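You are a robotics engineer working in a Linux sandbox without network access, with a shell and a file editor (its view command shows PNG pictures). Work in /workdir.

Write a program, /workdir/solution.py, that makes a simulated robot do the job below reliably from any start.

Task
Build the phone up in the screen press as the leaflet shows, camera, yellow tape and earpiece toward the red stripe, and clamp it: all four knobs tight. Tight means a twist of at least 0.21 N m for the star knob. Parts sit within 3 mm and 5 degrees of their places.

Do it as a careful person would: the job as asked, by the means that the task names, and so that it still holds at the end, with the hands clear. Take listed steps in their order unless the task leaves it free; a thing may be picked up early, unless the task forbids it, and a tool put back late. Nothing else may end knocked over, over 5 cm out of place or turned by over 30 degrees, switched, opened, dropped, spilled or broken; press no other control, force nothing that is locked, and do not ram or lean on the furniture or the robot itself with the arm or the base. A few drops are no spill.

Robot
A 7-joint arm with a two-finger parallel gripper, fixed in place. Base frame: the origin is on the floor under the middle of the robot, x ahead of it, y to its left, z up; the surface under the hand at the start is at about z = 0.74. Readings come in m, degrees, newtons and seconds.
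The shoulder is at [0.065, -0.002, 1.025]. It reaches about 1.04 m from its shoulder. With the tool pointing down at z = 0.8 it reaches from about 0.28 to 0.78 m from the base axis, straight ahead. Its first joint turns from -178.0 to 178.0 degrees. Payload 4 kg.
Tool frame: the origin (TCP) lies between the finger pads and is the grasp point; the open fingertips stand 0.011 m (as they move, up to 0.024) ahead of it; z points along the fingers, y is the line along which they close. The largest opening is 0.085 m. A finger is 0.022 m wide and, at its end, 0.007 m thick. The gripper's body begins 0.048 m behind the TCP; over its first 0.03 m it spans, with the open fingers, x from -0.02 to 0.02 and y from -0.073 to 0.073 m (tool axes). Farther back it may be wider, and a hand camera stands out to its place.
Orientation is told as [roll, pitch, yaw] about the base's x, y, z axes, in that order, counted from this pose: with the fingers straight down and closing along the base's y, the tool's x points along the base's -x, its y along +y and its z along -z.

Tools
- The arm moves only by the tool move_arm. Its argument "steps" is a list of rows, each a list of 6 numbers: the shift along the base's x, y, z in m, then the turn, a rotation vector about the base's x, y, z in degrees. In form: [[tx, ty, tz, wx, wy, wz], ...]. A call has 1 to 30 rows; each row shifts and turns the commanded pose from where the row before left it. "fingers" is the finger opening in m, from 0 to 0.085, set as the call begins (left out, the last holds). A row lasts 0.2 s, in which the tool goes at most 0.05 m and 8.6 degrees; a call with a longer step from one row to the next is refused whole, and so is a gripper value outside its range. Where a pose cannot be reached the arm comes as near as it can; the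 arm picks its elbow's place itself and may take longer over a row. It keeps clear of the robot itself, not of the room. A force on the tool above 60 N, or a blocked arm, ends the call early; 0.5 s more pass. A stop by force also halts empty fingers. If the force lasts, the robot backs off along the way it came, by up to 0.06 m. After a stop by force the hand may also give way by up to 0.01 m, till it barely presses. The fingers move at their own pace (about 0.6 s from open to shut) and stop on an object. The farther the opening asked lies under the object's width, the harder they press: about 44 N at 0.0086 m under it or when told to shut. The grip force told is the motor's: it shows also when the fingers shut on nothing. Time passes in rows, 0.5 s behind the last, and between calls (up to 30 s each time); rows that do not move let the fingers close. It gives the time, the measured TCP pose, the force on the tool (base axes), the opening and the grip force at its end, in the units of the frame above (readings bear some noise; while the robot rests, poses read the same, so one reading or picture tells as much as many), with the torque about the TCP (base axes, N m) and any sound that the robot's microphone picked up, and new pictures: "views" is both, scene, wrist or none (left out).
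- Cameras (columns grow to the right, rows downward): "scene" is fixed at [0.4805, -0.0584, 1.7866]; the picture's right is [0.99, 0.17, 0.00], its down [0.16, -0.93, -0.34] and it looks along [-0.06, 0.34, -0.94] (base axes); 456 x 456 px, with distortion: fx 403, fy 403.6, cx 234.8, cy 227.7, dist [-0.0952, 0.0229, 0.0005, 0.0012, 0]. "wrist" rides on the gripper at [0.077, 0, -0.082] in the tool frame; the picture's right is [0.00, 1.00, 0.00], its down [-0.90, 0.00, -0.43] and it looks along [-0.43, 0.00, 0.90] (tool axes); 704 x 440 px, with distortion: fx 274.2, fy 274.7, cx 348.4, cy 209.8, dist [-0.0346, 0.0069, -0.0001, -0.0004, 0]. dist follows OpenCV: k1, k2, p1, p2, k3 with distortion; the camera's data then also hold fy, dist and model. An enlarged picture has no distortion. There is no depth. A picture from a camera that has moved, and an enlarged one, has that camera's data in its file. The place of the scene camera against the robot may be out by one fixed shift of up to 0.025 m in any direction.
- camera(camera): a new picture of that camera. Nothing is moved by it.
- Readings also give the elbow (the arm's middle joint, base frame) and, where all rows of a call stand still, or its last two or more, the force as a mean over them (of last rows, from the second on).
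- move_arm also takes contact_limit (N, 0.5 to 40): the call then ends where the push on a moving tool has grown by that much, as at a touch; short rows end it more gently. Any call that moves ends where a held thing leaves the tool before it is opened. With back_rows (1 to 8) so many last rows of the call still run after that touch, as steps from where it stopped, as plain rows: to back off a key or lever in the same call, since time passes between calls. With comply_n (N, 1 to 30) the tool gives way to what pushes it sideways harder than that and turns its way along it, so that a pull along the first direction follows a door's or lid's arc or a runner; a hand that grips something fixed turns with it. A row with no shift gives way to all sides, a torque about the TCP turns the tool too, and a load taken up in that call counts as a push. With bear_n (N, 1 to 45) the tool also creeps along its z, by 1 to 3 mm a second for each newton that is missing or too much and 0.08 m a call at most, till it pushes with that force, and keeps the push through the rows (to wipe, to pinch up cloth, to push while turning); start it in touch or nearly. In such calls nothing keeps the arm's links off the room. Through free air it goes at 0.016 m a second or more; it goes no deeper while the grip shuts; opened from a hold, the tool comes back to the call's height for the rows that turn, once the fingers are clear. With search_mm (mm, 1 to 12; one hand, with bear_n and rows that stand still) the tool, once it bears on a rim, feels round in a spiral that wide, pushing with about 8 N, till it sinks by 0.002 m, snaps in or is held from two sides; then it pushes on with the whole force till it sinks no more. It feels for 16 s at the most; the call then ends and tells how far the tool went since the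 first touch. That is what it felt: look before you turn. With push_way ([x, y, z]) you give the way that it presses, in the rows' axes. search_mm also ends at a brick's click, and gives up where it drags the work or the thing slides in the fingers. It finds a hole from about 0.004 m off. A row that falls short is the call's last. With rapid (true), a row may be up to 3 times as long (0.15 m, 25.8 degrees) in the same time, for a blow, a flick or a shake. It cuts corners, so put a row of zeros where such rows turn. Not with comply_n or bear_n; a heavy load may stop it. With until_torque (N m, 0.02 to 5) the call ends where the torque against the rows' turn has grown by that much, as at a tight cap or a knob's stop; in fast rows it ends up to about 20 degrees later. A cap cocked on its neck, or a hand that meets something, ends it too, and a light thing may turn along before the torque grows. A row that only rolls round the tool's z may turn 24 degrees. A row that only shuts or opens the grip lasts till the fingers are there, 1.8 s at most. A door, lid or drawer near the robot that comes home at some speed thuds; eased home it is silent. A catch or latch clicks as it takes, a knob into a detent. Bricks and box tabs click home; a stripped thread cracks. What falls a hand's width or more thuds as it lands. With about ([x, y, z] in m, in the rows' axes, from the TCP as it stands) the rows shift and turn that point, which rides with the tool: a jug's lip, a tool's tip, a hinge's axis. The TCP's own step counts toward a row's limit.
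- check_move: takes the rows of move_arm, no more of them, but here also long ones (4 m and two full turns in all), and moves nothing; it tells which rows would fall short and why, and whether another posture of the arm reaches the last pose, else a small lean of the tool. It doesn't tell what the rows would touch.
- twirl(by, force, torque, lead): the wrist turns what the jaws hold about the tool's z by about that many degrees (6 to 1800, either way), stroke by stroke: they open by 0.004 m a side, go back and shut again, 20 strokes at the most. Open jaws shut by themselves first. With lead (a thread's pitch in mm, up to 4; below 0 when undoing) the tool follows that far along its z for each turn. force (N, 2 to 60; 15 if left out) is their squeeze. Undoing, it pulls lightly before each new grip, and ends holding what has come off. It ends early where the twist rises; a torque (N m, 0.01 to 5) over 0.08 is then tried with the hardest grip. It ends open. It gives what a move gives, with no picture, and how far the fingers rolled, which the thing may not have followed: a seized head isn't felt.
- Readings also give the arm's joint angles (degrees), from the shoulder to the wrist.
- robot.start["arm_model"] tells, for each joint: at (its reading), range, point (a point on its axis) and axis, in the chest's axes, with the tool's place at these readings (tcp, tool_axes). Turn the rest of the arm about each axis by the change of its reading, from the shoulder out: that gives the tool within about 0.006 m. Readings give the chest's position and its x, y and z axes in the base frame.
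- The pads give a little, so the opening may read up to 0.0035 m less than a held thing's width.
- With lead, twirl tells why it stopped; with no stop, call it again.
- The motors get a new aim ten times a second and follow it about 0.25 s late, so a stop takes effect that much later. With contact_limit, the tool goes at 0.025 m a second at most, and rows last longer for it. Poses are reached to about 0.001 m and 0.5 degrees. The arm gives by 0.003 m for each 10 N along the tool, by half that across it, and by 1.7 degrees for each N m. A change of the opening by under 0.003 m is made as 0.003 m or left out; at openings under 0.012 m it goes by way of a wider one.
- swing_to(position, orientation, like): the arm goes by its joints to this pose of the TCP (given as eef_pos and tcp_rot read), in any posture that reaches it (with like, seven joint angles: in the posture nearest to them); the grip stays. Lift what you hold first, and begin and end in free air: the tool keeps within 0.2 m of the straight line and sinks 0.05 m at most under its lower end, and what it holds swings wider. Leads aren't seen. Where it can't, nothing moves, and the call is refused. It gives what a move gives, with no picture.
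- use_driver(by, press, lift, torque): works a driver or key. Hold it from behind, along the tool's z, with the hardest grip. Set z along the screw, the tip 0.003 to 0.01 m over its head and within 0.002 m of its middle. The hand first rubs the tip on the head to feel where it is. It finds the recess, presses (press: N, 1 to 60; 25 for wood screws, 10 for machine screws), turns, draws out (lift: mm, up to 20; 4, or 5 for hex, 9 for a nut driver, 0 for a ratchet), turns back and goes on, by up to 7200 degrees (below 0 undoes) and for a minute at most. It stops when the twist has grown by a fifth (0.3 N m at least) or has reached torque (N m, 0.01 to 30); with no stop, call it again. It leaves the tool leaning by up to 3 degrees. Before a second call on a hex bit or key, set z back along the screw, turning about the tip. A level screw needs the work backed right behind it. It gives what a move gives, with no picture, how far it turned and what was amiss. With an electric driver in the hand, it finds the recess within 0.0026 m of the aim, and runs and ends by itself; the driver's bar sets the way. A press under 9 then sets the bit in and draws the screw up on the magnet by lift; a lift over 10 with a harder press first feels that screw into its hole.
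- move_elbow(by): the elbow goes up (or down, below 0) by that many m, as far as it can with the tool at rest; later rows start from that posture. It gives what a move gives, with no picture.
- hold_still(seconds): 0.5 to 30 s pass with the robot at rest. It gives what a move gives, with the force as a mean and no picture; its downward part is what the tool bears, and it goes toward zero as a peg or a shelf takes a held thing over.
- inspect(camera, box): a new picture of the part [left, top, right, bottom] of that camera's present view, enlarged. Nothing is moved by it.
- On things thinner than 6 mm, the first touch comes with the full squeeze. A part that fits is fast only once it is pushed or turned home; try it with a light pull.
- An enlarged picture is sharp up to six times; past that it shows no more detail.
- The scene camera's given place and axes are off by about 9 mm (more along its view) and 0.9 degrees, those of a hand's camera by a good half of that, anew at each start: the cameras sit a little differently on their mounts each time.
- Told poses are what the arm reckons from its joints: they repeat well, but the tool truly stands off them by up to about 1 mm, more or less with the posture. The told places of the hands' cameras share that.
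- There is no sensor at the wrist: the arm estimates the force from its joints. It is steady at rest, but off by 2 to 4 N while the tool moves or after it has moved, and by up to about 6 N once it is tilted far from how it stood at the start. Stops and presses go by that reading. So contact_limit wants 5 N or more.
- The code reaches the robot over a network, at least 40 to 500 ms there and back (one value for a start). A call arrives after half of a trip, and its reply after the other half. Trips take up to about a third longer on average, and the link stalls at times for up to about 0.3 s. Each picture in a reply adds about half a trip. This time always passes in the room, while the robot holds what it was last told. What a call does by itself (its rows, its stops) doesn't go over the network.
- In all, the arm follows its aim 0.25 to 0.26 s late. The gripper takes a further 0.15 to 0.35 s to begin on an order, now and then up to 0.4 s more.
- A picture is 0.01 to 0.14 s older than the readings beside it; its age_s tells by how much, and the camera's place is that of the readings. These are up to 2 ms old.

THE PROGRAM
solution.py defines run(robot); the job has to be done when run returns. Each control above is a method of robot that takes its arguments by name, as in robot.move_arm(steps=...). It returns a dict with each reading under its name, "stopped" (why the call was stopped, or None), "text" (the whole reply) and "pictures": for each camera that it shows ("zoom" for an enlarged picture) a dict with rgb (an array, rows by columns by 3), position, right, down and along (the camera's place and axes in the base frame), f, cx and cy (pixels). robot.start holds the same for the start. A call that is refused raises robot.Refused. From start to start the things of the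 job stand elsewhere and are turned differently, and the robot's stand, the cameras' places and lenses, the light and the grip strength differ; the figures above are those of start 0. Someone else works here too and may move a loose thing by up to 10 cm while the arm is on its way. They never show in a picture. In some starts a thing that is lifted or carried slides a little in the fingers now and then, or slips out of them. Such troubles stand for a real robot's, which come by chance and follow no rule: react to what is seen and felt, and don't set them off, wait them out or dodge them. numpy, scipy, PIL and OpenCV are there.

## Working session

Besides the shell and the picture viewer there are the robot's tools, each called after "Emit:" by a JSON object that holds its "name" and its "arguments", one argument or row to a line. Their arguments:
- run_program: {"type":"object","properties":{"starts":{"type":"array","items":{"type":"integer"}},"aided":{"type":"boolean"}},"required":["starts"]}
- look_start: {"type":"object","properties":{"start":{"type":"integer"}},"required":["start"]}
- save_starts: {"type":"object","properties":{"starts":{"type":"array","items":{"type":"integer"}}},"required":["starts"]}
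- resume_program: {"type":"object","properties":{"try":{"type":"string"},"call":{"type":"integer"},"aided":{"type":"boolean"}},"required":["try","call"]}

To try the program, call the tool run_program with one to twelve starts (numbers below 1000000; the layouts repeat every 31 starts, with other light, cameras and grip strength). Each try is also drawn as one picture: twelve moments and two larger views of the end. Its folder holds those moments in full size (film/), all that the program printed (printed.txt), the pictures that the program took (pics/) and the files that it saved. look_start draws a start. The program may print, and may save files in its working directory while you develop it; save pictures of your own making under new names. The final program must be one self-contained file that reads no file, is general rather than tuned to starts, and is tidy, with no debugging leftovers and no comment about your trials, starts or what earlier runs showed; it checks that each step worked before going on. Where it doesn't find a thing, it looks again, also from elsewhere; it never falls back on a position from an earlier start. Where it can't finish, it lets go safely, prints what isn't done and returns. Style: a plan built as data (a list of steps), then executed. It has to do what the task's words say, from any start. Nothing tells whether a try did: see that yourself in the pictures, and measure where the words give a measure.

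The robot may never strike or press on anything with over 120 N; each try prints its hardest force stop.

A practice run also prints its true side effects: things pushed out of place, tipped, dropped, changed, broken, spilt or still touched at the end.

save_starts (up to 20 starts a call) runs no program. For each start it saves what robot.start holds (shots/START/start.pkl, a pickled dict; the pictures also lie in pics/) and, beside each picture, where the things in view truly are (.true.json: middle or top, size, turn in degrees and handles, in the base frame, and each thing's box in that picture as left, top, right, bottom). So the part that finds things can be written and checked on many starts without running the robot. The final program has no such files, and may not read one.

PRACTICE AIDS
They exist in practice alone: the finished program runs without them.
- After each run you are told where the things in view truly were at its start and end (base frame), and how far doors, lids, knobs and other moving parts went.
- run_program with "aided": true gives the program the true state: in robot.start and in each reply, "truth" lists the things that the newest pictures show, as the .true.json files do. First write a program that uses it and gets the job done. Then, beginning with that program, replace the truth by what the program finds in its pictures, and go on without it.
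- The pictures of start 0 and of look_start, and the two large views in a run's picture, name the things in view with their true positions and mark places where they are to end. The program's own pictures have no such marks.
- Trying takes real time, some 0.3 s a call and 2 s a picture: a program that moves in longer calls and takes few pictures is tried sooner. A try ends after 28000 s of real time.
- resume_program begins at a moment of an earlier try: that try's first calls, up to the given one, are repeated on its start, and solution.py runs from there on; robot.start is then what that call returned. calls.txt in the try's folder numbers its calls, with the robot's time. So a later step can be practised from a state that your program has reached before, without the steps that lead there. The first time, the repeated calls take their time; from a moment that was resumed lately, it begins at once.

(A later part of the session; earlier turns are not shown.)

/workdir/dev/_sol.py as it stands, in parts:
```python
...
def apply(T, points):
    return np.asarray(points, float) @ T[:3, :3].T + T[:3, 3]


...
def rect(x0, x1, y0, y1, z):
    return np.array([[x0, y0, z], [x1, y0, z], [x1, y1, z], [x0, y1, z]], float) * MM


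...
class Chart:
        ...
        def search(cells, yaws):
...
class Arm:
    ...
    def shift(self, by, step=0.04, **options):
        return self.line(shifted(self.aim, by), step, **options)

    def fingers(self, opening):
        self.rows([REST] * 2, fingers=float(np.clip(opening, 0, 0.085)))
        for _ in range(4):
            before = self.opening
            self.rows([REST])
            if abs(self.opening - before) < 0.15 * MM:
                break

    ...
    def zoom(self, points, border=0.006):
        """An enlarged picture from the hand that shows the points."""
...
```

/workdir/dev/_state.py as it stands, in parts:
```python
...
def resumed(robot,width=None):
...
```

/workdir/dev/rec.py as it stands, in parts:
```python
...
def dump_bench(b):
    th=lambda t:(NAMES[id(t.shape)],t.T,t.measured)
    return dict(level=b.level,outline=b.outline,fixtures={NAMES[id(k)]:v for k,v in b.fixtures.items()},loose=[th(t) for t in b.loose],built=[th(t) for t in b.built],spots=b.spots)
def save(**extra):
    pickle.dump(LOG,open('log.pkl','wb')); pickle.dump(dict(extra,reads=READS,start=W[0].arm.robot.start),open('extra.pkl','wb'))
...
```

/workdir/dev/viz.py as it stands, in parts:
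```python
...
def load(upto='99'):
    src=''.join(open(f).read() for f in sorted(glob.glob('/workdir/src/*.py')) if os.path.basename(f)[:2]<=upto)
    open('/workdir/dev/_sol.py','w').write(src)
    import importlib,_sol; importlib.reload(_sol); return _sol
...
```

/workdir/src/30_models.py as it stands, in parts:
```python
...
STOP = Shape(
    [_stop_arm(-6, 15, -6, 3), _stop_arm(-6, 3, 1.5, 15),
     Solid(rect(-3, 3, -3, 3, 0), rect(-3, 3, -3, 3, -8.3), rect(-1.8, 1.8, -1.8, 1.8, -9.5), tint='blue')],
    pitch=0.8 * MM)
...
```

```bash
cd /workdir; cat dev/rec.py dev/t4.py dev/t9.py dev/build.sh dev/rd.py dev/dg.sh dev/ed.py dev/mkres.py dev/t10.py; ls runs/035_start4 | head; ls runs/035_start4/pics | wc -l
```

```text
import pickle,time as _time,os as _os
LOG=[]
TAG=['']
NAMES={id(v):k for k,v in list(globals().items()) if isinstance(v,Shape)}
np.set_printoptions(suppress=True,precision=2,linewidth=170)
def show(T): return '%s yaw %.1f tilt %.1f'%(np.round(T[:3,3]*1000,1),heading(T[:3,0]),angle(T[:3,2],Z))
def sd(A,B):
    d=difference(inv(B)@A,np.eye(4)); return '%s %s'%(np.round(d[:3]*1000,2),np.round(np.degrees(d[3:]),1))
def dump_bench(b):
    th=lambda t:(NAMES[id(t.shape)],t.T,t.measured)
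    return dict(level=b.level,outline=b.outline,fixtures={NAMES[id(k)]:v for k,v in b.fixtures.items()},loose=[th(t) for t in b.loose],built=[th(t) for t in b.built],spots=b.spots)
def save(**extra):
    pickle.dump(LOG,open('log.pkl','wb')); pickle.dump(dict(extra,reads=READS,start=W[0].arm.robot.start),open('extra.pkl','wb'))
W=[None]
_view=Arm.view
def _logged(self,picture):
    v=_view(self,picture); w=W[0]; ok,enc=cv2.imencode('.png',picture['rgb'])
    LOG.append(dict(pic=dict(picture,rgb=None),png=enc,T=self.T,opening=self.opening,mount=self.mount,tag=TAG[0],t=self.reading['t'],call=CALLS[0],
                    bench=w and dict(dump_bench(w.bench),spots=None),held=w and w.held and (NAMES[id(w.held.shape)],w.held.T)))
    v.n=len(LOG)-1; return v
Arm.view=_logged
CALLS=[0]
READS=[]
class Spy:
    def __init__(s,r): s.r=r; s.start=r.start; s.Refused=r.Refused; s.truth=None
    def __getattr__(s,n):
        def call(**k):
            try: o=getattr(s.r,n)(**k)
            except s.Refused as e: print('   REFUSED',n,e); raise
            finally: CALLS[0]+=1
            READS.append((CALLS[0],n,k,{a:b for a,b in o.items() if a!='pictures'}))
            if o.get('truth'): s.truth=o['truth']
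            if n=='twirl' or o.get('stopped') or k.get('bear_n') or 'sound' in o:
                print('   #%d'%CALLS[0],n,{a:b for a,b in k.items() if a not in ('steps','position','orientation','like')},'->',o.get('stopped'),np.array(o['eef_pos'])*1e3,'F',o['wrist_force'],'M',o['wrist_torque'],'op %.1f'%(o['opening']*1e3),o.get('sound',''),{a:b for a,b in o.items() if a in ('fingers rolled','strokes')} or '')
            return o
        return call
def _wrap(cls,name,after=None):
    f=getattr(cls,name)
    def g(self,*a,**k):
        old=TAG[0]; TAG[0]=name; pre=(W[0].held.T.copy() if W[0].held else None)
        try: r=f(self,*a,**k)
        finally: TAG[0]=old
        if after: print(' %s #%d p%d'%(name,CALLS[0],len(LOG)-1),after(self,a,r,pre))
        return r
    setattr(cls,name,g)
LAST=[None]
_fit=fit
def fit(*a,**k):
    LAST[0]=_fit(*a,**k); return LAST[0]
def _nm(t): return NAMES[id(t.shape)]
_wrap(Worker,'sweep'); _wrap(Worker,'calibrate',lambda s,a,r,p:show(s.bench.press))
_wrap(Worker,'examine_small',lambda s,a,r,p:'%s %s %s'%(_nm(a[0]),r,show(a[0].T)))
_wrap(Worker,'examine_flat',lambda s,a,r,p:'%s %s %s %.2f'%(_nm(a[0]),r,show(a[0].T),LAST[0].score))
_wrap(Chooser,'choose',lambda s,a,m,p:'none' if not m else 'w%.0f+%.0f %.0f>%.0f %s'%(m.width*1e3,m.play*1e3,angle((s.thing.T@m.grip)[:3,2],-Z),angle((m.goal@m.grip)[:3,2],-Z),'seat' if m.final else 'down '+show(m.goal)))
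_wrap(Worker,'pick',lambda s,a,r,p:'op %.1f grip %.0f'%(s.arm.opening*1e3,s.arm.reading['gripper_force']))
def _rg(s,a,r,p):
    d=np.r_[(apply(s.held.T,s.held.shape.middle)-apply(p,s.held.shape.middle))*1e3,np.degrees(difference(s.held.T,p)[3:])]
    return '%s%.2f %s'%('SLID ' if abs(d[2])>0.8 or abs(d[4])>2 else '',r.score,d)
_wrap(Worker,'regard',_rg)
_wrap(Worker,'sight',lambda s,a,r,p:'%.2f %s'%(LAST[0].score,sd(r,a[0].T)))
_wrap(Worker,'measure',lambda s,a,r,p:'%.2f high %.1f %s'%(r.score,(apply(r.T,a[0].shape.points)[:,2]-apply(a[2],a[0].shape.points)[:,2]).max()*1e3,sd(r.T,a[2])))
_wrap(Worker,'inspect',lambda s,a,r,p:'%s'%r)
_wrap(Worker,'coax',lambda s,a,r,p:''); _wrap(Worker,'dislodge',lambda s,a,r,p:''); _wrap(Worker,'put_back',lambda s,a,r,p:''); _wrap(Worker,'look_after',lambda s,a,r,p:'')
_wrap(Arm,'settle',lambda s,a,r,p:'%.2f'%(s.misses(a[0])*1e3))
_let=Worker.let_go
def _let_go(self,*a,**k):
    print(' let_go #%d'%CALLS[0],show(inv(self.bench.press)@self.arm.T@self.held.T),'F',self.arm.force); return _let(self,*a,**k)
Worker.let_go=_let_go
_wrap(Worker,'lower',lambda s,a,r,p:'short %.1f lag %s F %s'%(r*1e3,(s.arm.T[:3,3]-s.arm.aim[:3,3])*1e3,s.arm.force))


_run=run
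_W=Worker.__init__
def _init(self,robot):
    _W(self,robot); W[0]=self
Worker.__init__=_init
def run(robot):
    t0=_time.time()
    try:
        _run(Spy(robot))
    except Exception:
        import traceback; print('CRASH',traceback.format_exc())
    finally:
        w=W[0]
        print('t',w.arm.reading['t'],'real',_time.time()-t0,'cpu',_time.process_time())
        save(bench=dump_bench(w.bench),mount=w.arm.mount,offset=w.arm.offset,camera=w.arm.camera)
        print('\n'*3000)

# stress: the harness itself lets parts go on the way, or sets them in off their seat
RNG=[None]; SEEN=Counter(); P_DROP,P_OFF=0.3,0.45
def _rng(w):
    if RNG[0] is None: RNG[0]=np.random.default_rng(int(abs(w.bench.press[0,3])*1e7)%100000+SEED)
    return RNG[0]
_bring=Worker.bring
def bring(self,move):
    r=_rng(self); sh=self.held.shape; SEEN[sh]+=1
    if SEEN[sh,'d']<2 and r.random()<(P_DROP if sh in SMALL_PARTS else 0.45):
        SEEN[sh,'d']+=1; u=r.uniform(0,1.5 if sh in PHONE_PARTS else 1.0)
        G=move.gate@inv(self.held.T)
        if u>1:
            self.travel(G); H=shifted(move.goal,Z*(move.gate-move.goal)[2,3])@inv(self.held.T)
            self.arm.line(nudged(G,difference(H,G)*(u-1)*2),0.015)
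        else:
            T=nudged(self.arm.T,difference(G,self.arm.T)*u)
            pts=self.hull(); obs=self.bench.firm()+self.bench.movable()
            while clearance(apply(T,pts),obs)<0.008: T=shifted(T,0.005*Z)
            if self.arm.chain.posture(T) is None: return _bring(self,move)
            self.travel(T)
        print('STRESS drop',NAMES[id(sh)],'#%d'%CALLS[0],'u %.2f'%u,show(inv(self.bench.press)@self.arm.T@self.held.T))
        self.arm.rows([REST]*3,fingers=min(self.held.width+0.008,0.085)); self.arm.rows([REST],fingers=max(self.held.width-SQUEEZE,0))
        raise Slip('stress')
    return _bring(self,move)
Worker.bring=bring
_set_in=Worker.set_in
def set_in(self,step,goal):
    r=_rng(self); sh=self.held.shape
    if sh in PHONE_PARTS and not SEEN[sh,'o'] and r.random()<P_OFF:
        SEEN[sh,'o']+=1; a=r.uniform(0,360); d=r.uniform(2,3.5)*MM
        T,drop=self.line_up(step,goal); by=turn(Z,a)@X*d
        self.arm.shift(by); print('STRESS off',NAMES[id(sh)],'#%d'%CALLS[0],goal[:3,:3].T@by*1e3)
        return self.let_go(0.04*Z)
    return _set_in(self,step,goal)
Worker.set_in=set_in
SEED=0
#!/bin/bash
cd /workdir; cat src/*.py "$@" > solution.py; python3 -m py_compile solution.py && wc -l solution.py
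import pickle,sys,glob,numpy as np
np.set_printoptions(suppress=True,precision=1,linewidth=200)
E=pickle.load(open(sorted(glob.glob('/workdir/runs/%s*'%sys.argv[1]))[0]+'/extra.pkl','rb'))
for c,n,k,o in E['reads']:
    if int(sys.argv[2])<=c<=int(sys.argv[3]) and n not in('camera','inspect'):
        st=np.array(k.get('steps',[[0]*6])).sum(0)*[1e3,1e3,1e3,1,1,1]
        print(c,n[:8],st if n=='move_arm' else k.get('position',''),{a:b for a,b in k.items() if a in('fingers','contact_limit','bear_n')} or '',np.array(o['eef_pos'])*1e3,o['tcp_rot'],'F',o['wrist_force'],'op %.1f'%(o['opening']*1e3),np.array(o['joint angles']).round().astype(int),(o.get('stopped') or '')[:50])
#!/bin/bash
for r in /workdir/runs/$1*; do echo "## $(basename $r)"; grep -v '^$' $r/printed.txt | grep -E "${2:-^[a-zA-Z]|^=|SLID|inspect .*(False|None)|coax|look_after|put_back|REFUSED}" | cut -c1-${3:-170}; done
def sub(f,a,b,n=1):
    f='/workdir/src/'+f if not f.startswith(('/','dev')) else f
    s=open(f).read(); assert s.count(a)>=1,(f,a); assert n==0 or s.count(a)==n,(f,a,s.count(a)); open(f,'w').write(s.replace(a,b))
def between(f,a,b,new):
    f='/workdir/src/'+f if not f.startswith(('/','dev')) else f
    s=open(f).read(); assert s.count(a)==1,(f,a,s.count(a)); i=s.index(a); j=s.index(b,i+1) if b else len(s); open(f,'w').write(s[:i]+new+s[j:])
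# mkres.py RUN CALL -> dev/_state.py : state of the program at that call
import sys,pickle,base64,zlib,glob,re,os
import numpy as np
run=sorted(glob.glob('/workdir/runs/%s*'%sys.argv[1]))[0]; call=int(sys.argv[2])
L=pickle.load(open(run+'/log.pkl','rb')); E=pickle.load(open(run+'/extra.pkl','rb'))
n=int(re.search(r'start(\d+)',run).group(1))
st=E.get('start') or pickle.load(open('/workdir/shots/%d/start.pkl'%n,'rb'))
st=dict(st); pic=dict(st['pictures']['wrist']); pic['rgb']=np.zeros_like(pic['rgb']); st['pictures']={'wrist':pic}
l=next((l for l in L if l['call']>call),L[-1])
d=dict(start=st,bench=dict(l['bench'],spots=E['bench']['spots']),held=l['held'],mount=l['mount'],call=call,offset=E['offset'],camera=E['camera'])
print(l['tag'],l['call'],l['held'] and l['held'][0],[t[0] for t in d['bench']['built']],[t[0] for t in d['bench']['loose']])
open('/workdir/dev/_state.py','w').write('''
import base64,zlib
STATE=pickle.loads(zlib.decompress(base64.b64decode(%r)))
def resumed(robot,width=None):
    spy=Spy(robot); spy.start=STATE['start']; w=W[0]=Worker(spy); b,d=w.bench,STATE['bench']; G=globals()
    b.level,b.outline,b.spots=d['level'],d['outline'],d['spots']
    b.fixtures={G[k]:v for k,v in d['fixtures'].items()}
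    b.loose=[Thing(G[k],T,m) for k,T,m in d['loose']]; b.built=[Thing(G[k],T,m) for k,T,m in d['built']]
    w.arm.mount,w.arm.offset,w.arm.camera=STATE['mount'],STATE['offset'],STATE['camera']; CALLS[0]=STATE['call']; w.arm.rest(); w.arm.aim=w.arm.T
    if STATE['held']: w.held=Held(Thing(G[STATE['held'][0]],w.arm.T@STATE['held'][1],True),STATE['held'][1],width or w.arm.opening,w.arm.T)
    return w
'''%base64.b64encode(zlib.compress(pickle.dumps(d))).decode())

def run(robot):
    w=resumed(robot); t0=_time.time()
    try:
        step=PLAN[1]; th=w.find(STOP); print('move',Chooser(w.arm.chain,w.bench,th,step).choose() is not None,'way',w.bench.way_out(th)*1e3)
        w.dislodge(th); w.do(step); print('DONE')
    except Exception:
        import traceback; print('CRASH',traceback.format_exc())
    finally:
        save(bench=dump_bench(w.bench),mount=w.arm.mount,offset=w.arm.offset,camera=w.arm.camera); print('\n'*3000)
calls.txt
extra.pkl
film
film.png
log.pkl
pics
printed.txt
solution.py
164
```

```bash
cd /workdir; grep -v '^$' runs/035_start4/printed.txt | cut -c1-220 | head -120
```

```text
 examine_small #384 p2 STOP True [576.1  85.3 758.2] yaw 171.8 tilt 42.7
 choose #384 p2 w30+12 18>28 down [586.3  77.8 763.9] yaw 124.5 tilt 26.7
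move True way [19.8 19.8  0. ]
   #389 move_arm {'contact_limit': 5} -> stopped in row 10: the force on the tool changed by as much as was asked; the commanded pose now lies on the row's line, as far along as the tool got [572.   80.1 795.7] F [1.6, -
   #390 move_arm {'bear_n': 6} -> None [591.6 102.  794.8] F [-0.1, 1.2, 5.9] M [0.48, 0.21, -0.13] op 0.0  
 look_after #396 p3 
 dislodge #396 p3 
 examine_small #403 p6 STOP True [585.1 105.2 755.3] yaw 169.1 tilt 90.0
 choose #403 p6 w21+12 45>41 down [584.8  75.4 764.5] yaw 99.5 tilt 26.7
 regard #415 p8 SLID 0.86 [-0.62 -0.2   1.05  0.44 -3.3  -0.33]
 pick #417 p8 op 20.8 grip 43
   REFUSED swing_to it found no way there; nothing moved
 regard #423 p9 0.63 [-0.44 -0.05  0.26  0.   -0.02 -0.02]
 let_go #425 [280.1 -75.8   5.1] yaw 144.4 tilt 26.5 F [ 0.3 -0.4  1.5]
 examine_small #434 p10 STOP False [580.3  80.1 765. ] yaw 0.0 tilt 0.0
 examine_small #441 p13 STOP True [601.4  79.6 755.3] yaw 110.9 tilt 90.0
 choose #441 p13 w23+12 50>41 down [573.7  82.  767.5] yaw -47.2 tilt 52.8
 regard #453 p15 0.67 [-0.26 -0.75 -0.31 -0.06 -0.05  0.05]
 pick #455 p15 op 22.8 grip 36
   REFUSED swing_to it found no way there; nothing moved
 regard #461 p16 0.65 [-0.19  0.39  0.06  0.    0.04  0.06]
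 let_go #463 [268.  -79.    8.5] yaw -2.6 tilt 52.7 F [ 0.3 -1.   2. ]
 examine_small #472 p17 STOP False [580.6  79.7 766.9] yaw 0.0 tilt 0.0
 examine_small #479 p20 STOP True [600.3  78.4 762. ] yaw -166.9 tilt 90.0
 choose #479 p20 w30+6 20>24 down [ 25.9 640.  753.4] yaw 126.0 tilt 46.1
 regard #491 p22 0.79 [ 0.02 -0.11 -0.01 -0.02 -0.01 -0.1 ]
 pick #493 p22 op 29.2 grip 44
 regard #498 p23 0.86 [-0.03  0.05 -0.02  0.02  0.07 -0.09]
 let_go #500 [-514.2  -67.5   -6. ] yaw 170.7 tilt 46.1 F [ 2.3 -1.2 -0.5]
 examine_small #513 p26 STOP True [ 23.8 640.6 750.2] yaw 128.7 tilt 42.7
 choose #513 p26 w30+12 23>20 seat
 regard #525 p28 0.84 [-0.07 -0.25 -0.03 -0.09 -0.03  0.22]
 pick #527 p28 op 29.2 grip 43
   #529 swing_to {} -> the held thing left the tool; the commanded pose is now the measured one [ 58.8 633.2 833. ] F [1.3, 0.5, -0.5] M [-0.05, 0.14, -0.07] op 19.2  
 let_go #529 [-477.2  -28.7   53. ] yaw -168.2 tilt 38.6 F [ 1.3  0.5 -0.5]
 look_after #537 p29 
corner stops: the part slipped out of the fingers; trying again
 examine_small #544 p32 STOP True [212.7 672.4 762.7] yaw 9.9 tilt 180.0
 choose #544 p32 w21+12 25>41 down [ 23.5 644.4 755.9] yaw -87.8 tilt 114.5
 regard #556 p34 0.88 [-0.5  -0.14  0.24  0.01 -0.04  0.02]
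 pick #558 p34 op 20.8 grip 36
 regard #563 p35 0.89 [ 0.01 -0.03  0.01  0.16 -0.1  -0.19]
 let_go #565 [-519.2  -65.8   -3.7] yaw -43.2 tilt 114.6 F [ 0.3 -1.3 -0.1]
 examine_small #579 p38 STOP True [ 24.8 645.4 747.2] yaw -81.9 tilt 90.0
 choose #579 p38 w21+12 45>41 down [ 25.  644.3 756.5] yaw -175.6 tilt 26.7
   REFUSED swing_to it found no way there; nothing moved
   REFUSED swing_to it found no way there; nothing moved
 regard #594 p40 0.71 [-0.13 -0.23 -0.13  0.04  0.09 -0.03]
 pick #596 p40 op 20.8 grip 43
   REFUSED swing_to it found no way there; nothing moved
   REFUSED swing_to it found no way there; nothing moved
 regard #603 p41 0.67 [-0.45  0.    0.3   0.02 -0.01  0.02]
 let_go #605 [-517.7  -65.    -3.1] yaw -131.0 tilt 26.7 F [0.3 1.3 0.1]
 examine_small #614 p42 STOP False [ 20.3 639.7 756.8] yaw 0.0 tilt 0.0
 examine_small #621 p45 STOP True [ 25.2 659.2 747.2] yaw -156.2 tilt 90.0
 choose #621 p45 w21+12 0>3 down [ 22.  644.5 748.3] yaw -86.4 tilt 93.4
 regard #632 p47 0.79 [-0.38 -0.19  0.    0.03  0.08 -0.17]
 pick #634 p47 op 20.8 grip 37
 regard #637 p48 0.82 [-0.06 -0.08 -0.   -0.02  0.    0.1 ]
 let_go #639 [-520.7  -67.   -11. ] yaw -41.6 tilt 93.4 F [1.1 1.  1.1]
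 examine_small #651 p51 STOP True [ 23.  644.6 747.2] yaw -86.0 tilt 90.0
 choose #651 p51 w21+12 45>41 down [ 25.  644.3 756.5] yaw -175.6 tilt 26.7
   REFUSED swing_to it found no way there; nothing moved
   REFUSED swing_to it found no way there; nothing moved
 regard #666 p53 0.72 [ 0.12 -0.18  0.12  0.04  0.08 -0.03]
 pick #668 p53 op 20.8 grip 43
   REFUSED swing_to it found no way there; nothing moved
   REFUSED swing_to it found no way there; nothing moved
 regard #675 p54 0.71 [-0.45 -0.02  0.31  0.02 -0.03  0.04]
 let_go #677 [-518.4  -65.5   -3. ] yaw -131.0 tilt 26.7 F [1.1 1.  0.5]
 examine_small #686 p55 STOP False [ 19.5 639.8 756.9] yaw 0.0 tilt 0.0
 examine_small #693 p58 STOP True [ 23.9 659.6 747.2] yaw -159.7 tilt 90.0
 choose #693 p58 w21+12 0>3 down [ 22.  644.5 748.3] yaw -86.4 tilt 93.4
 regard #704 p60 0.84 [-0.51 -0.11  0.01  0.03  0.09 -0.18]
 pick #706 p60 op 21.2 grip 43
 regard #709 p61 0.83 [-0.04 -0.06 -0.   -0.01 -0.01  0.09]
 let_go #711 [-520.5  -67.3  -11.3] yaw -41.8 tilt 93.2 F [ 2.1 -0.3  0.8]
 examine_small #723 p64 STOP True [ 22.6 644.7 747.2] yaw -86.4 tilt 90.0
 choose #723 p64 w21+12 45>41 down [ 25.  644.3 756.5] yaw -175.6 tilt 26.7
   REFUSED swing_to it found no way there; nothing moved
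   REFUSED swing_to it found no way there; nothing moved
 regard #738 p66 0.66 [-0.27 -0.21 -0.26  0.03  0.07 -0.03]
 pick #740 p66 op 21.2 grip 36
   REFUSED swing_to it found no way there; nothing moved
   REFUSED swing_to it found no way there; nothing moved
 regard #747 p67 0.72 [-0.45  0.    0.3   0.01 -0.05  0.03]
 let_go #749 [-517.9  -64.9   -3.5] yaw -131.0 tilt 26.9 F [ 0.5 -0.3 -0.1]
 examine_small #762 p70 STOP True [ 25.  635.4 750.2] yaw 156.1 tilt 42.7
 choose #762 p70 w30+12 23>20 seat
 regard #774 p72 0.91 [ 0.08 -0.3   0.03 -0.03 -0.03  0.07]
 pick #776 p72 op 29.2 grip 43
 regard #781 p73 0.80 [-0.14  0.05  0.05  0.01 -0.03  0.02]
 sight #782 p74 0.92 [-0.44 -0.01  0.06] [-0. -0. -0.]
 settle #785 p74 0.07
 regard #786 p75 0.79 [ 0.01 -0.   -0.01  0.01 -0.03  0.03]
 sight #787 p76 0.95 [-0.31 -0.14  0.12] [ 0. -0. -0.]
 lower #795 p76 short 0.1 lag [0.   0.   3.11] F [ 0.4 -0.9  5.2]
 regard #796 p77 0.66 [ 0.21 -0.23 -0.08 -0.   -0.01  0.05]
 let_go #796 [-65.9 -32.3   0.2] yaw -0.2 tilt 0.1 F [ 0.4 -0.9  5.2]
 sight #801 p78 0.87 [-0.49 -0.14  0.12] [ 0. -0. -0.]
 sight #808 p80 0.94 [-0.21  0.14  0.13] [ 0. -0. -0.]
 measure #809 p81 0.80 high 0.5 [-0.21  0.22  0.3 ] [ 0.5  0.7 -0.1]
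 inspect #809 p81 True
DONE
```

```bash
cd /workdir; cat dev/r5.py; python3 dev/rd.py 035 596 615; python3 - <<'E'
import pickle,cv2,numpy as np
L=pickle.load(open('runs/035_start4/log.pkl','rb'))
ims=[]
for k in (9,10,41,42,43,44):
    im=cv2.imdecode(L[k]['png'],1)[...,::-1].copy(); im=cv2.resize(im,(600,375)); cv2.putText(im,str(k),(5,25),0,0.8,(255,255,255),2); ims.append(im)
cv2.imwrite('dev/m.png',np.vstack([np.hstack(ims[:2]),np.hstack(ims[2:4]),np.hstack(ims[4:])]))
E
```

```text
import sys; sys.path.insert(0,'dev')
from viz import *
S=load('89'); np.set_printoptions(suppress=True,precision=2,linewidth=170); ims=[]
for a in sys.argv[1:]:
    r,k=a.split(':'); k=int(k); L,E=run_of(sorted(glob.glob('runs/%s*'%r))[0]); l=L[k]; v=views_of(S,[l])[0]; b=bench_of(S,l['bench'])
    items=[(getattr(S,l['held'][0]),l['T']@l['held'][1])] if l['held'] else []
    im=overlay(S,v,items,b.bodies()); cv2.putText(im,'%s %s #%d'%(a,l['tag'],l['call']),(5,18),0,.6,(255,255,0),2); ims.append(im)
mont(ims,'dev/m.png',3)
596 move_arm [ 0.  0. 18.  0.  0.  0.]  [  5.7 638.2 797.2] [0.1, 44.9, -172.4] F [-0.2, 0.6, 0.1] op 20.8 [ 105   72  -26   50   66   89 -129] 
598 move_arm [-0.2  0.2 30.2 -0.1  0.  -0.2]  [  6.1 637.8 827.3] [0.1, 44.9, -172.3] F [0.4, 0.3, 0.2] op 20.8 [ 104   70  -27   50   66   91 -127] 
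600 move_arm [   3.    33.8  -11.7 -104.5  -81.3  162.4]  [  9.  672.  815.9] [5.3, -47.2, 49.1] F [0.7, 0.9, -0.4] op 20.8 [ 93  56 -28  92  99  55  48] 
601 move_arm [  3.7 -45.2 -20.6 -21.  -23.3  37.7]  [ 12.7 626.8 794.9] [-28.6, -30.5, 109.9] F [0.0, 0.8, 0.2] op 20.8 [ 90  52 -26 102 102  45  91] 
602 hold_sti   [ 12.7 626.8 794.6] [-28.5, -30.5, 109.8] F [0.0, 0.6, 0.1] op 20.8 [ 90  52 -26 102 102  45  91] 
604 move_arm [  0.   -0.5 -11.   -0.    0.    0. ] {'contact_limit': 10} [ 12.4 626.  783.9] [-28.6, -30.5, 109.8] F [1.4, 0.8, -0.2] op 20.8 [ 91  54 -26 102 103  45  89] 
605 move_arm [ 0.  0. -9. -0.  0. -0.] {'contact_limit': 5} [ 12.8 626.1 774.5] [-28.5, -30.5, 109.8] F [0.3, 1.3, 0.1] op 20.8 [ 91  55 -26 102 105  45  88] 
606 move_arm [0. 0. 0. 0. 0. 0.] {'fingers': 0.027000000000000003} [ 12.8 626.1 774.6] [-28.5, -30.5, 109.8] F [0.2, 1.2, 0.1] op 26.8 [ 91  55 -26 102 105  45  88] 
607 move_arm [0. 0. 0. 0. 0. 0.]  [ 12.8 626.1 774.6] [-28.5, -30.5, 109.8] F [0.3, 1.2, 0.1] op 26.8 [ 91  55 -26 102 105  45  88] 
608 move_arm [-10.5 -20.3  26.5   0.    0.    0. ]  [  2.  605.7 801.2] [-28.5, -30.5, 109.8] F [1.5, 0.4, -1.2] op 26.8 [ 91  51 -28 105 102  47  89] 
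609 swing_to [0.002, 0.6057, 0.8312]  [  2.3 605.8 831.8] [-28.4, -30.5, 110.0] F [-0.1, 0.1, -0.7] op 26.8 [108  43  -2 105  89  29  93] 
610 swing_to [0.023890370557180633, 0.6341921282076708, 0.8259204234292129]  [ 23.7 634.2 825.4] [0.1, 0.1, -86.5] F [0.2, 0.7, -1.5] op 26.8 [93 56 -1 58  1 66  0] 
611 move_arm [0. 0. 0. 0. 0. 0.] {'fingers': 0.085} [ 23.7 634.3 826. ] [0.1, 0.1, -86.5] F [0.5, 0.3, -1.1] op 85.2 [93 56 -1 58  1 66  0] 
612 move_arm [0. 0. 0. 0. 0. 0.]  [ 23.7 634.3 826.1] [0.1, 0.1, -86.5] F [0.5, 0.2, -1.1] op 85.2 [93 56 -1 58  1 66  0] 
613 hold_sti   [ 23.7 634.3 826.1] [0.1, 0.1, -86.5] F [0.4, 0.4, -1.2] op 85.2 [93 56 -1 58  1 66  0] 
615 swing_to [0.022571307896245108, 0.658638057370167, 0.8222767744446408]  [ 22.4 659.1 822.1] [0.1, 0.1, -86.5] F [1.0, -1.4, 0.3] op 85.2 [93 60 -1 50  1 70  0] 
```

View /workdir/dev/m.png

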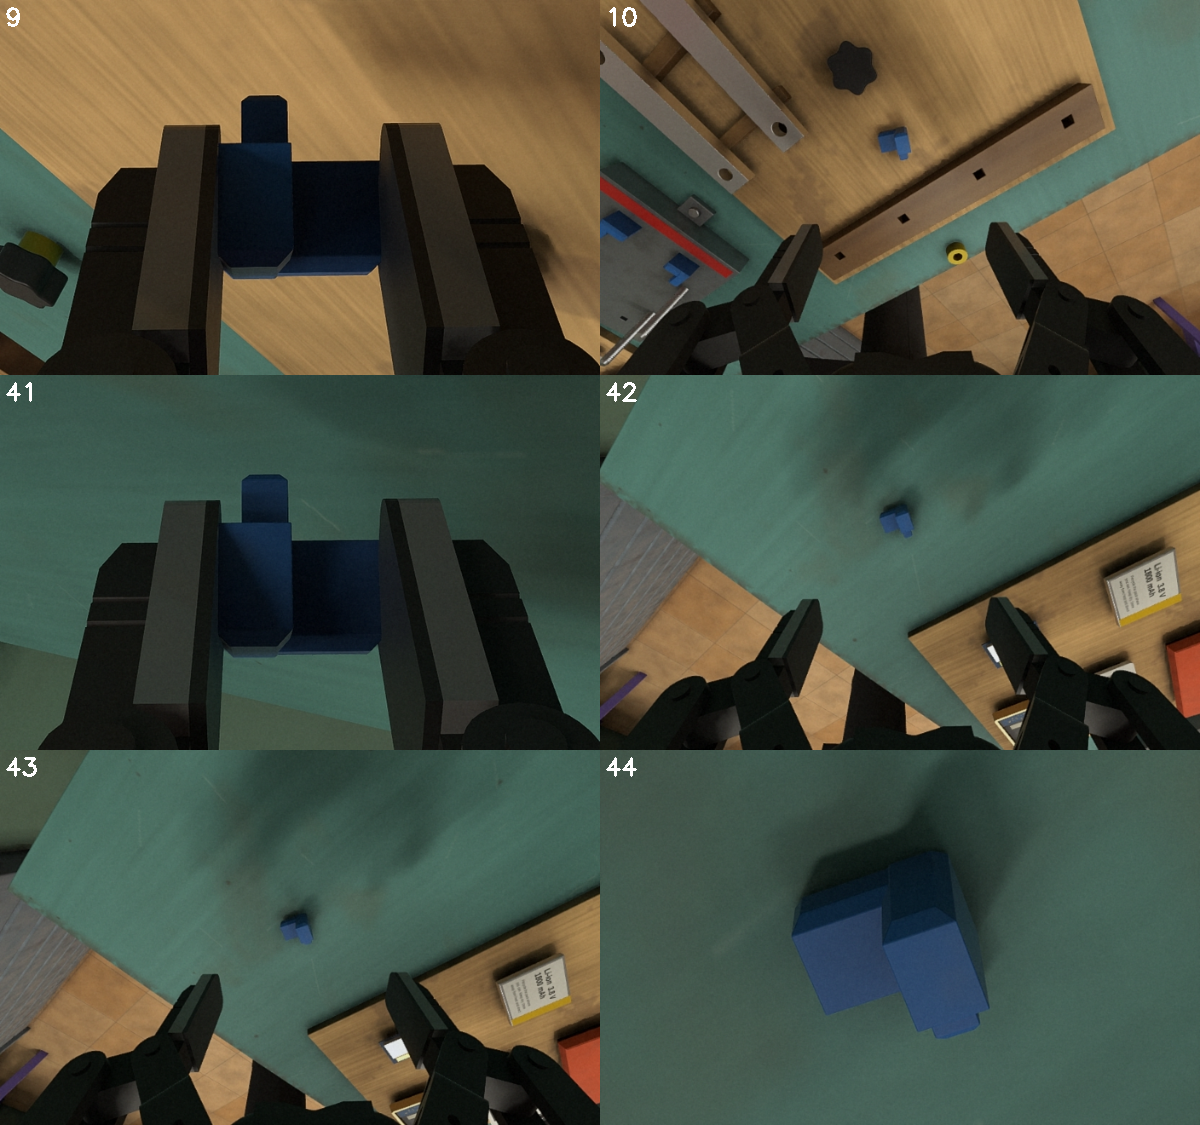

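```bash
cd /workdir; python3 - <<'E'
import re,glob
for r in sorted(glob.glob('runs/03*')+glob.glob('runs/02[7-9]*')):
    L=[l.strip() for l in open(r+'/printed.txt') if l.strip()]
    last=None
    for i,l in enumerate(L):
        if l.startswith('examine_small') and 'True' in l: last=l
        if l.startswith('choose') and 'down' in l and last:
            nm=last.split()[3]
            nxt=next((m for m in L[i+1:] if m.startswith('examine_small') and 'True' in m and nm in m),'')
            slip=any('slipped' in m or 'trying again' in m for m in L[i+1:L.index(nxt,i+1)]) if nxt else None
            f=lambda s:re.search(r'\[(.*?)\] yaw (\S+) tilt (\S+)',s).groups() if s else ('0 0 0','0','0')
            a,b,c=f(last),f(l),f(nxt)
            p=lambda x:[float(v) for v in x[0].split()]
            d=((p(b)[0]-p(c)[0])**2+(p(b)[1]-p(c)[1])**2)**.5
            print(r[5:],nm,'from',a[2],'z',p(a)[2],'|',' '.join(l.split()[3:5]),'rel tilt',b[2],'z',p(b)[2],'-> tilt',c[2],'z',p(c)[2],'moved %.0f'%d,'TROUBLE' if slip else '')
E
```

```text
027_start0 STOP from 180.0 z 771.9 | w21+12 45>39 rel tilt 97.1 z 765.6 -> tilt 88.4 z 763.7 moved 10 
027_start0 STOP from 88.4 z 763.7 | w21+12 18>21 rel tilt 48.6 z 759.8 -> tilt 35.4 z 757.2 moved 7 
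027_start1 STOP from 42.7 z 748.7 | w30+6 2>2 rel tilt 46.1 z 757.2 -> tilt 90.0 z 753.8 moved 41 TROUBLE
027_start1 STOP from 90.0 z 753.8 | w21+12 45>43 rel tilt 21.1 z 762.4 -> tilt 35.4 z 756.5 moved 4 
027_start4 STOP from 180.0 z 772.8 | w21+12 30>48 rel tilt 101.7 z 758.5 -> tilt 90.9 z 757.0 moved 10 
027_start4 STOP from 90.9 z 757.0 | w21+12 21>21 rel tilt 48.9 z 752.7 -> tilt 35.4 z 750.1 moved 5 
027_start4 STOP from 90.0 z 747.3 | w21+12 40>47 rel tilt 21.1 z 765.0 -> tilt 42.7 z 750.3 moved 191 
027_start4 STOP from 42.7 z 750.3 | w30+12 2>2 rel tilt 46.1 z 750.7 -> tilt 42.7 z 750.3 moved 0 
027_start4 STOP from 90.0 z 747.3 | w23+12 50>41 rel tilt 52.8 z 759.5 -> tilt 90.0 z 754.0 moved 23 
027_start4 STOP from 90.0 z 754.0 | w30+12 15>29 rel tilt 46.1 z 751.0 -> tilt 42.7 z 750.3 moved 1 
027_start4 STOP from 90.0 z 747.3 | w21+12 40>47 rel tilt 16.1 z 755.2 -> tilt 42.7 z 750.3 moved 6 
027_start4 STOP from 90.0 z 747.3 | w21+6 0>3 rel tilt 93.4 z 748.6 -> tilt 90.0 z 747.3 moved 1 
027_start4 STOP from 90.0 z 747.3 | w21+12 45>42 rel tilt 16.1 z 754.1 -> tilt 42.7 z 750.3 moved 8 
030_start4 STOP from 90.0 z 746.7 | w21+12 40>47 rel tilt 21.1 z 764.5 -> tilt 35.4 z 757.6 moved 4 
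030_start4 STOP from 42.7 z 749.7 | w30+12 2>2 rel tilt 46.1 z 758.2 -> tilt 90.0 z 754.8 moved 16 TROUBLE
030_start4 STOP from 90.0 z 754.8 | w21+12 45>43 rel tilt 21.1 z 763.4 -> tilt 35.4 z 757.6 moved 4 
030_start5 STOP from 42.7 z 748.7 | w21+6 29>2 rel tilt 28.7 z 757.0 -> tilt 35.4 z 756.6 moved 1 
030_start5 STOP from 180.0 z 753.2 | w21+12 30>48 rel tilt 101.7 z 765.0 -> tilt 0 z 0.0 moved 581 
030_start9 STOP from 42.7 z 750.2 | w30+12 28>13 rel tilt 19.1 z 758.9 -> tilt 42.7 z 758.3 moved 4 
030_start9 STOP from 42.7 z 758.3 | w21+6 29>8 rel tilt 37.2 z 758.7 -> tilt 42.7 z 758.3 moved 5 
030_start9 STOP from 42.7 z 758.3 | w21+6 29>2 rel tilt 28.7 z 758.5 -> tilt 35.4 z 758.1 moved 1 
031_start2 KNOB from 0.0 z 739.4 | w28+12 10>6 rel tilt 4.4 z 748.0 -> tilt 0.0 z 747.5 moved 1 
031_start5 STOP from 42.7 z 748.6 | w21+6 29>11 rel tilt 26.7 z 757.2 -> tilt 35.4 z 756.5 moved 3 
031_start5 STOP from 180.0 z 753.2 | w21+12 30>48 rel tilt 101.7 z 764.9 -> tilt 89.8 z 763.2 moved 9 
031_start5 STOP from 89.8 z 763.2 | w21+12 20>25 rel tilt 49.8 z 760.0 -> tilt 35.4 z 756.5 moved 3 
031_start5 STOP from 90.0 z 753.7 | w23+12 50>41 rel tilt 52.8 z 765.9 -> tilt 90.0 z 760.4 moved 20 
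031_start5 STOP from 90.0 z 760.4 | w23+12 30>50 rel tilt 49.8 z 765.8 -> tilt 90.0 z 760.4 moved 21 
031_start5 STOP from 90.0 z 760.4 | w23+12 30>51 rel tilt 52.8 z 765.3 -> tilt 90.0 z 760.4 moved 25 
031_start5 STOP from 90.0 z 760.4 | w30+12 15>29 rel tilt 46.1 z 757.4 -> tilt 42.7 z 756.7 moved 1 
031_start5 KNOB from 90.0 z 753.9 | w28+12 15>1 rel tilt 90.6 z 761.1 -> tilt 90.0 z 761.9 moved 3 
031_start5 KNOB from 90.0 z 761.9 | w28+12 29>48 rel tilt 17.6 z 749.9 -> tilt 0.0 z 747.7 moved 2 
031_start6 STOP from 90.0 z 753.1 | w30+12 15>29 rel tilt 46.1 z 750.0 -> tilt 42.7 z 749.3 moved 2 
031_start8 KNOB from 0.0 z 740.5 | w28+12 10>6 rel tilt 4.4 z 749.1 -> tilt 0.0 z 748.6 moved 1 
031_start9 STOP from 90.0 z 747.1 | w21+12 0>8 rel tilt 97.5 z 757.1 -> tilt 90.0 z 755.1 moved 2 
031_start9 STOP from 90.0 z 755.1 | w21+12 45>43 rel tilt 21.1 z 763.7 -> tilt 42.7 z 758.1 moved 9 
031_start9 KNOB from 0.0 z 741.1 | w28+12 25>13 rel tilt 12.3 z 750.7 -> tilt 0.0 z 749.1 moved 2 
031_start9 KNOB from 0.0 z 741.1 | w28+12 40>29 rel tilt 11.2 z 750.6 -> tilt 0.0 z 749.1 moved 1 
034_start0 KNOB from 0.0 z 740.1 | w28+12 20>13 rel tilt 6.8 z 749.0 -> tilt 0.0 z 748.1 moved 1 
034_start0 KNOB from 0.0 z 740.1 | w28+12 25>13 rel tilt 12.3 z 749.7 -> tilt 0.0 z 748.1 moved 3 
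034_start1 STOP from 42.7 z 749.0 | w21+6 29>17 rel tilt 44.5 z 759.3 -> tilt 42.7 z 757.0 moved 10 
034_start1 KNOB from 0.0 z 740.0 | w28+12 5>5 rel tilt 0.0 z 748.0 -> tilt 0.0 z 748.0 moved 0 
034_start3 SPACER from 39.3 z 745.4 | w19+12 4>16 rel tilt 19.1 z 750.6 -> tilt 0.0 z 747.5 moved 1 
034_start3 KNOB from 0.0 z 739.5 | w28+12 20>16 rel tilt 4.4 z 748.1 -> tilt 0.0 z 747.5 moved 0 
034_start3 KNOB from 0.0 z 739.5 | w28+12 20>14 rel tilt 6.8 z 748.4 -> tilt 0.0 z 747.5 moved 0 
034_start4 STOP from 90.0 z 747.2 | w21+12 40>47 rel tilt 21.1 z 756.9 -> tilt 42.7 z 750.2 moved 7 
034_start4 STOP from 42.7 z 750.2 | w30+12 2>42 rel tilt 26.7 z 762.2 -> tilt 42.7 z 758.2 moved 10 
034_start4 STOP from 42.7 z 758.2 | w21+6 29>17 rel tilt 44.5 z 760.6 -> tilt 42.7 z 758.2 moved 11 
034_start4 STOP from 42.7 z 750.2 | w21+6 29>14 rel tilt 26.7 z 758.8 -> tilt 42.7 z 758.2 moved 7 
034_start7 SPACER from 90.0 z 749.6 | w19+12 30>28 rel tilt 148.3 z 762.3 -> tilt 0.0 z 748.1 moved 7 
034_start7 KNOB from 0.0 z 748.1 | w28+12 5>5 rel tilt 0.0 z 748.1 -> tilt 0.0 z 748.1 moved 0 
034_start7 KNOB from 0.0 z 740.1 | w28+12 25>13 rel tilt 12.3 z 749.7 -> tilt 0.0 z 748.1 moved 1 
034_start7 KNOB from 90.0 z 754.3 | w28+12 15>6 rel tilt 92.2 z 762.5 -> tilt 90.0 z 762.2 moved 5 
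034_start7 KNOB from 90.0 z 762.2 | w28+12 42>38 rel tilt 13.3 z 749.8 -> tilt 0.0 z 748.1 moved 3 
034_start7 KNOB from 0.0 z 740.1 | w28+12 5>5 rel tilt 0.0 z 748.1 -> tilt 0.0 z 748.1 moved 0 
035_start4 STOP from 42.7 z 758.2 | w30+12 18>28 rel tilt 26.7 z 763.9 -> tilt 90.0 z 755.3 moved 27 
035_start4 STOP from 90.0 z 755.3 | w21+12 45>41 rel tilt 26.7 z 764.5 -> tilt 90.0 z 755.3 moved 17 
035_start4 STOP from 90.0 z 755.3 | w23+12 50>41 rel tilt 52.8 z 767.5 -> tilt 90.0 z 762.0 moved 27 
035_start4 STOP from 90.0 z 762.0 | w30+6 20>24 rel tilt 46.1 z 753.4 -> tilt 42.7 z 750.2 moved 2 
035_start4 STOP from 180.0 z 762.7 | w21+12 25>41 rel tilt 114.5 z 755.9 -> tilt 90.0 z 747.2 moved 2 
035_start4 STOP from 90.0 z 747.2 | w21+12 45>41 rel tilt 26.7 z 756.5 -> tilt 90.0 z 747.2 moved 15 
035_start4 STOP from 90.0 z 747.2 | w21+12 0>3 rel tilt 93.4 z 748.3 -> tilt 90.0 z 747.2 moved 1 
035_start4 STOP from 90.0 z 747.2 | w21+12 45>41 rel tilt 26.7 z 756.5 -> tilt 90.0 z 747.2 moved 15 
035_start4 STOP from 90.0 z 747.2 | w21+12 0>3 rel tilt 93.4 z 748.3 -> tilt 90.0 z 747.2 moved 1 
035_start4 STOP from 90.0 z 747.2 | w21+12 45>41 rel tilt 26.7 z 756.5 -> tilt 42.7 z 750.2 moved 9 
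```

```bash
cd /workdir; head -3 runs/035_start4/calls.txt | cut -c1-200; grep -n "0.027" runs/035_start4/calls.txt | cut -c1-220; python3 dev/mkres.py 035 603; cat > dev/t11.py <<'E'

def run(robot):
    w=resumed(robot,0.021); arm=w.arm
    try:
        c=apply(arm.T@w.held.T,STOP.middle); z=lambda: arm.zoom(c+rect(-25,25,-25,25,0),0)
        z(); arm.fingers(0.027); z()
        for k in range(4):
            arm.shift(-0.008*arm.T[:3,2],0.008); z()
    except Exception:
        import traceback; print('CRASH',traceback.format_exc())
    finally:
        save(bench=dump_bench(w.bench),mount=w.arm.mount,offset=w.arm.offset,camera=w.arm.camera); print('\n'*3000)
E
dev/build.sh dev/rec.py dev/_state.py dev/t11.py
```

```text
1 1.6 s swing_to
2 2.8 s hold_still
3 2.9 s camera
examine_small 614 None ['STOP', 'STOP', 'STOP'] ['HOUSING', 'BOARD', 'BATTERY', 'SCREEN', 'PAD', 'BAR', 'BAR', 'KNOB', 'KNOB', 'KNOB', 'KNOB', 'SPACER', 'SPACER', 'SPACER', 'SPACER', 'STOP']
2440 solution.py
```

```bash
cd /workdir; sed -n 595,612p runs/035_start4/calls.txt; python3 dev/mkres.py 035 602; dev/build.sh dev/rec.py dev/_state.py dev/t11.py
```

```text
595 1042.7 s hold_still
596 1042.8 s inspect
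597 1044.2 s move_arm
598 1047.0 s move_arm
599 1048.4 s move_arm
600 1049.2 s move_arm
601 1051.0 s move_arm
602 1053.0 s swing_to
603 1058.4 s swing_to
604 1060.2 s move_arm
605 1060.9 s move_arm
606 1062.1 s hold_still
607 1062.2 s camera
608 1063.5 s swing_to
609 1064.6 s hold_still
610 1064.7 s camera
611 1064.9 s inspect
612 1072.8 s swing_to
regard 603 STOP ['STOP', 'STOP', 'STOP'] ['HOUSING', 'BOARD', 'BATTERY', 'SCREEN', 'PAD', 'BAR', 'BAR', 'KNOB', 'KNOB', 'KNOB', 'KNOB', 'SPACER', 'SPACER', 'SPACER', 'SPACER']
2440 solution.py
```

Emit:
{"name": "resume_program", "arguments": {
  "try": "035_start4",
  "call": 598
}}

```text
start 4: the program ran to its end; ended at 1075 s after 18 calls; force stops 0; side effects: none; picture: runs/036_start4/film.png
truly, at the start (base frame, m): gold phone housing middle [0.196, 0.417, 0.76], turned -54.0 degrees; blue logic board middle [0.133, 0.553, 0.758], turned -54.0 degrees; flat phone battery middle [0.221, 0.619, 0.758], turned -54.0 degrees; new phone screen middle [0.268, 0.471, 0.758], turned -54.0 degrees; orange pressure pad middle [0.341, 0.524, 0.76], turned -54.0 degrees; blue corner stop middle [0.353, 0.267, 0.75], turned 173.0 degrees; blue corner stop middle [0.587, 0.325, 0.751], turned -176.0 degrees; blue corner stop middle [0.394, 0.101, 0.746], turned -19.0 degrees; blue corner stop middle [0.762, -0.041, 0.746], turned 114.0 degrees; clamp bar middle [0.601, 0.234, 0.761], turned -47.0 degrees; clamp bar middle [0.639, 0.193, 0.761], turned -47.0 degrees; yellow spacer middle [0.848, 0.211, 0.745], turned 152.0 degrees; yellow spacer middle [0.5, 0.009, 0.745], turned -166.0 degrees; yellow spacer middle [0.716, -0.133, 0.745], turned -108.0 degrees; yellow spacer middle [0.704, 0.273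, 0.749], turned -42.0 degrees; star knob middle [0.354, 0.219, 0.75], turned -50.0 degrees
truly, at the end (base frame, m): gold phone housing middle [0.196, 0.417, 0.76], turned -54.0 degrees; blue logic board middle [0.133, 0.553, 0.758], turned -54.0 degrees; flat phone battery middle [0.221, 0.619, 0.758], turned -54.0 degrees; new phone screen middle [0.268, 0.471, 0.758], turned -54.0 degrees; orange pressure pad middle [0.341, 0.524, 0.76], turned -54.0 degrees; blue corner stop middle [0.502, 0.302, 0.76], turned -47.0 degrees; blue corner stop middle [0.462, 0.262, 0.76], turned -135.0 degrees; blue corner stop middle [0.415, 0.388, 0.76], turned 44.0 degrees; blue corner stop middle [0.591, 0.083, 0.754], turned 90.0 degrees; clamp bar middle [0.601, 0.234, 0.761], turned -47.0 degrees; clamp bar middle [0.639, 0.193, 0.761], turned -47.0 degrees; yellow spacer middle [0.848, 0.211, 0.745], turned 152.0 degrees; yellow spacer middle [0.5, 0.009, 0.745], turned -166.0 degrees; yellow spacer middle [0.716, -0.133, 0.745], turned -108.0 degrees; yellow spacer middle [0.704, 0.273, 0.749], turned -42.0 degrees; star knob middle [0.354, 0.219, 0.75], turned -50.0 degrees
```

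```bash
cd /workdir; sed -n 416,428p runs/035_start4/calls.txt; python3 dev/rd.py 035 421 428; python3 dev/mkres.py 035 422; dev/build.sh dev/rec.py dev/_state.py dev/t11.py
```

```text
416 716.2 s move_arm
417 717.2 s swing_to
418 723.8 s move_arm
419 729.0 s move_arm
420 730.2 s hold_still
421 730.3 s inspect
422 731.8 s move_arm
423 734.5 s move_arm
424 735.9 s move_arm
425 736.7 s move_arm
426 738.5 s move_arm
427 740.0 s swing_to
428 745.5 s swing_to
421 move_arm [-88.9  33.2 -45.3 -34.9  40.3  68.2]  [567.   85.7 804.3] [-27.1, -27.9, 23.1] F [0.1, 1.0, 0.9] op 20.8 [ 15  42 -15 121 104  39  75] 
422 hold_sti   [566.9  85.6 804.5] [-27.0, -27.9, 23.1] F [0.0, 1.0, 1.1] op 20.8 [ 15  42 -15 121 104  39  75] 
424 move_arm [ -0.5  -0.  -11.    0.    0.   -0. ] {'contact_limit': 10} [566.7  85.9 793.2] [-27.0, -27.9, 23.1] F [0.2, 0.0, 1.0] op 20.8 [ 15  43 -15 121 106  40  72] 
425 move_arm [ 0.  0. -9. -0. -0.  0.] {'contact_limit': 5} [566.6  85.9 784.2] [-27.0, -27.9, 23.1] F [0.3, -0.4, 1.5] op 20.8 [ 15  45 -15 121 108  40  70] 
426 move_arm [0. 0. 0. 0. 0. 0.] {'fingers': 0.027000000000000003} [566.5  85.9 784.6] [-27.0, -27.9, 23.1] F [0.7, 0.1, 1.0] op 26.8 [ 15  45 -15 121 108  40  70] 
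427 move_arm [0. 0. 0. 0. 0. 0.]  [566.5  85.9 784.6] [-27.0, -27.9, 23.1] F [0.7, 0.0, 0.8] op 26.8 [ 15  45 -15 121 108  40  70] 
428 move_arm [-19.7   8.9  27.5   0.    0.    0. ]  [547.2  95.3 811.9] [-27.0, -27.9, 23.1] F [0.7, 0.1, 0.9] op 26.8 [ 17  40 -16 123 102  40  74] 
regard 423 STOP ['STOP', 'STOP', 'STOP'] ['HOUSING', 'BOARD', 'BATTERY', 'SCREEN', 'PAD', 'BAR', 'BAR', 'KNOB', 'KNOB', 'KNOB', 'KNOB', 'SPACER', 'SPACER', 'SPACER', 'SPACER']
2440 solution.py
```

Emit:
{"name": "resume_program", "arguments": {
  "try": "035_start4",
  "call": 423
}}

```text
start 4: the program ran to its end; ended at 749 s after 18 calls; force stops 0; side effects: none; picture: runs/037_start4/film.png
truly, at the start (base frame, m): gold phone housing middle [0.196, 0.417, 0.76], turned -54.0 degrees; blue logic board middle [0.133, 0.553, 0.758], turned -54.0 degrees; flat phone battery middle [0.221, 0.619, 0.758], turned -54.0 degrees; new phone screen middle [0.268, 0.471, 0.758], turned -54.0 degrees; orange pressure pad middle [0.341, 0.524, 0.76], turned -54.0 degrees; blue corner stop middle [0.353, 0.267, 0.75], turned 173.0 degrees; blue corner stop middle [0.587, 0.325, 0.751], turned -176.0 degrees; blue corner stop middle [0.394, 0.101, 0.746], turned -19.0 degrees; blue corner stop middle [0.762, -0.041, 0.746], turned 114.0 degrees; clamp bar middle [0.601, 0.234, 0.761], turned -47.0 degrees; clamp bar middle [0.639, 0.193, 0.761], turned -47.0 degrees; yellow spacer middle [0.848, 0.211, 0.745], turned 152.0 degrees; yellow spacer middle [0.5, 0.009, 0.745], turned -166.0 degrees; yellow spacer middle [0.716, -0.133, 0.745], turned -108.0 degrees; yellow spacer middle [0.704, 0.273, 0.749], turned -42.0 degrees; star knob middle [0.354, 0.219, 0.75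], turned -50.0 degrees
truly, at the end (base frame, m): gold phone housing middle [0.196, 0.417, 0.76], turned -54.0 degrees; blue logic board middle [0.133, 0.553, 0.758], turned -54.0 degrees; flat phone battery middle [0.221, 0.619, 0.758], turned -54.0 degrees; new phone screen middle [0.268, 0.471, 0.758], turned -54.0 degrees; orange pressure pad middle [0.341, 0.524, 0.76], turned -54.0 degrees; blue corner stop middle [0.502, 0.302, 0.76], turned -47.0 degrees; blue corner stop middle [0.462, 0.262, 0.76], turned -135.0 degrees; blue corner stop middle [0.415, 0.388, 0.76], turned 44.0 degrees; blue corner stop middle [0.594, 0.086, 0.758], turned -71.0 degrees; clamp bar middle [0.601, 0.234, 0.761], turned -47.0 degrees; clamp bar middle [0.639, 0.193, 0.761], turned -47.0 degrees; yellow spacer middle [0.848, 0.211, 0.745], turned 152.0 degrees; yellow spacer middle [0.5, 0.009, 0.745], turned -166.0 degrees; yellow spacer middle [0.716, -0.133, 0.745], turned -108.0 degrees; yellow spacer middle [0.704, 0.273, 0.749], turned -42.0 degrees; star knob middle [0.847, 0.007, 0.75], turned -22.0 degrees
```

```bash
cd /workdir; python3 - <<'E'
import pickle,cv2,numpy as np
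L=pickle.load(open('runs/037_start4/log.pkl','rb'))
ims=[]
for k in range(6):
    im=cv2.imdecode(L[k]['png'],1)[...,::-1].copy(); im=cv2.resize(im,(600,375)); cv2.putText(im,str(k),(5,25),0,0.8,(255,255,255),2); ims.append(im)
cv2.imwrite('dev/m.png',np.vstack([np.hstack(ims[:2]),np.hstack(ims[2:4]),np.hstack(ims[4:])]))
E
```

```text
(no output)
```

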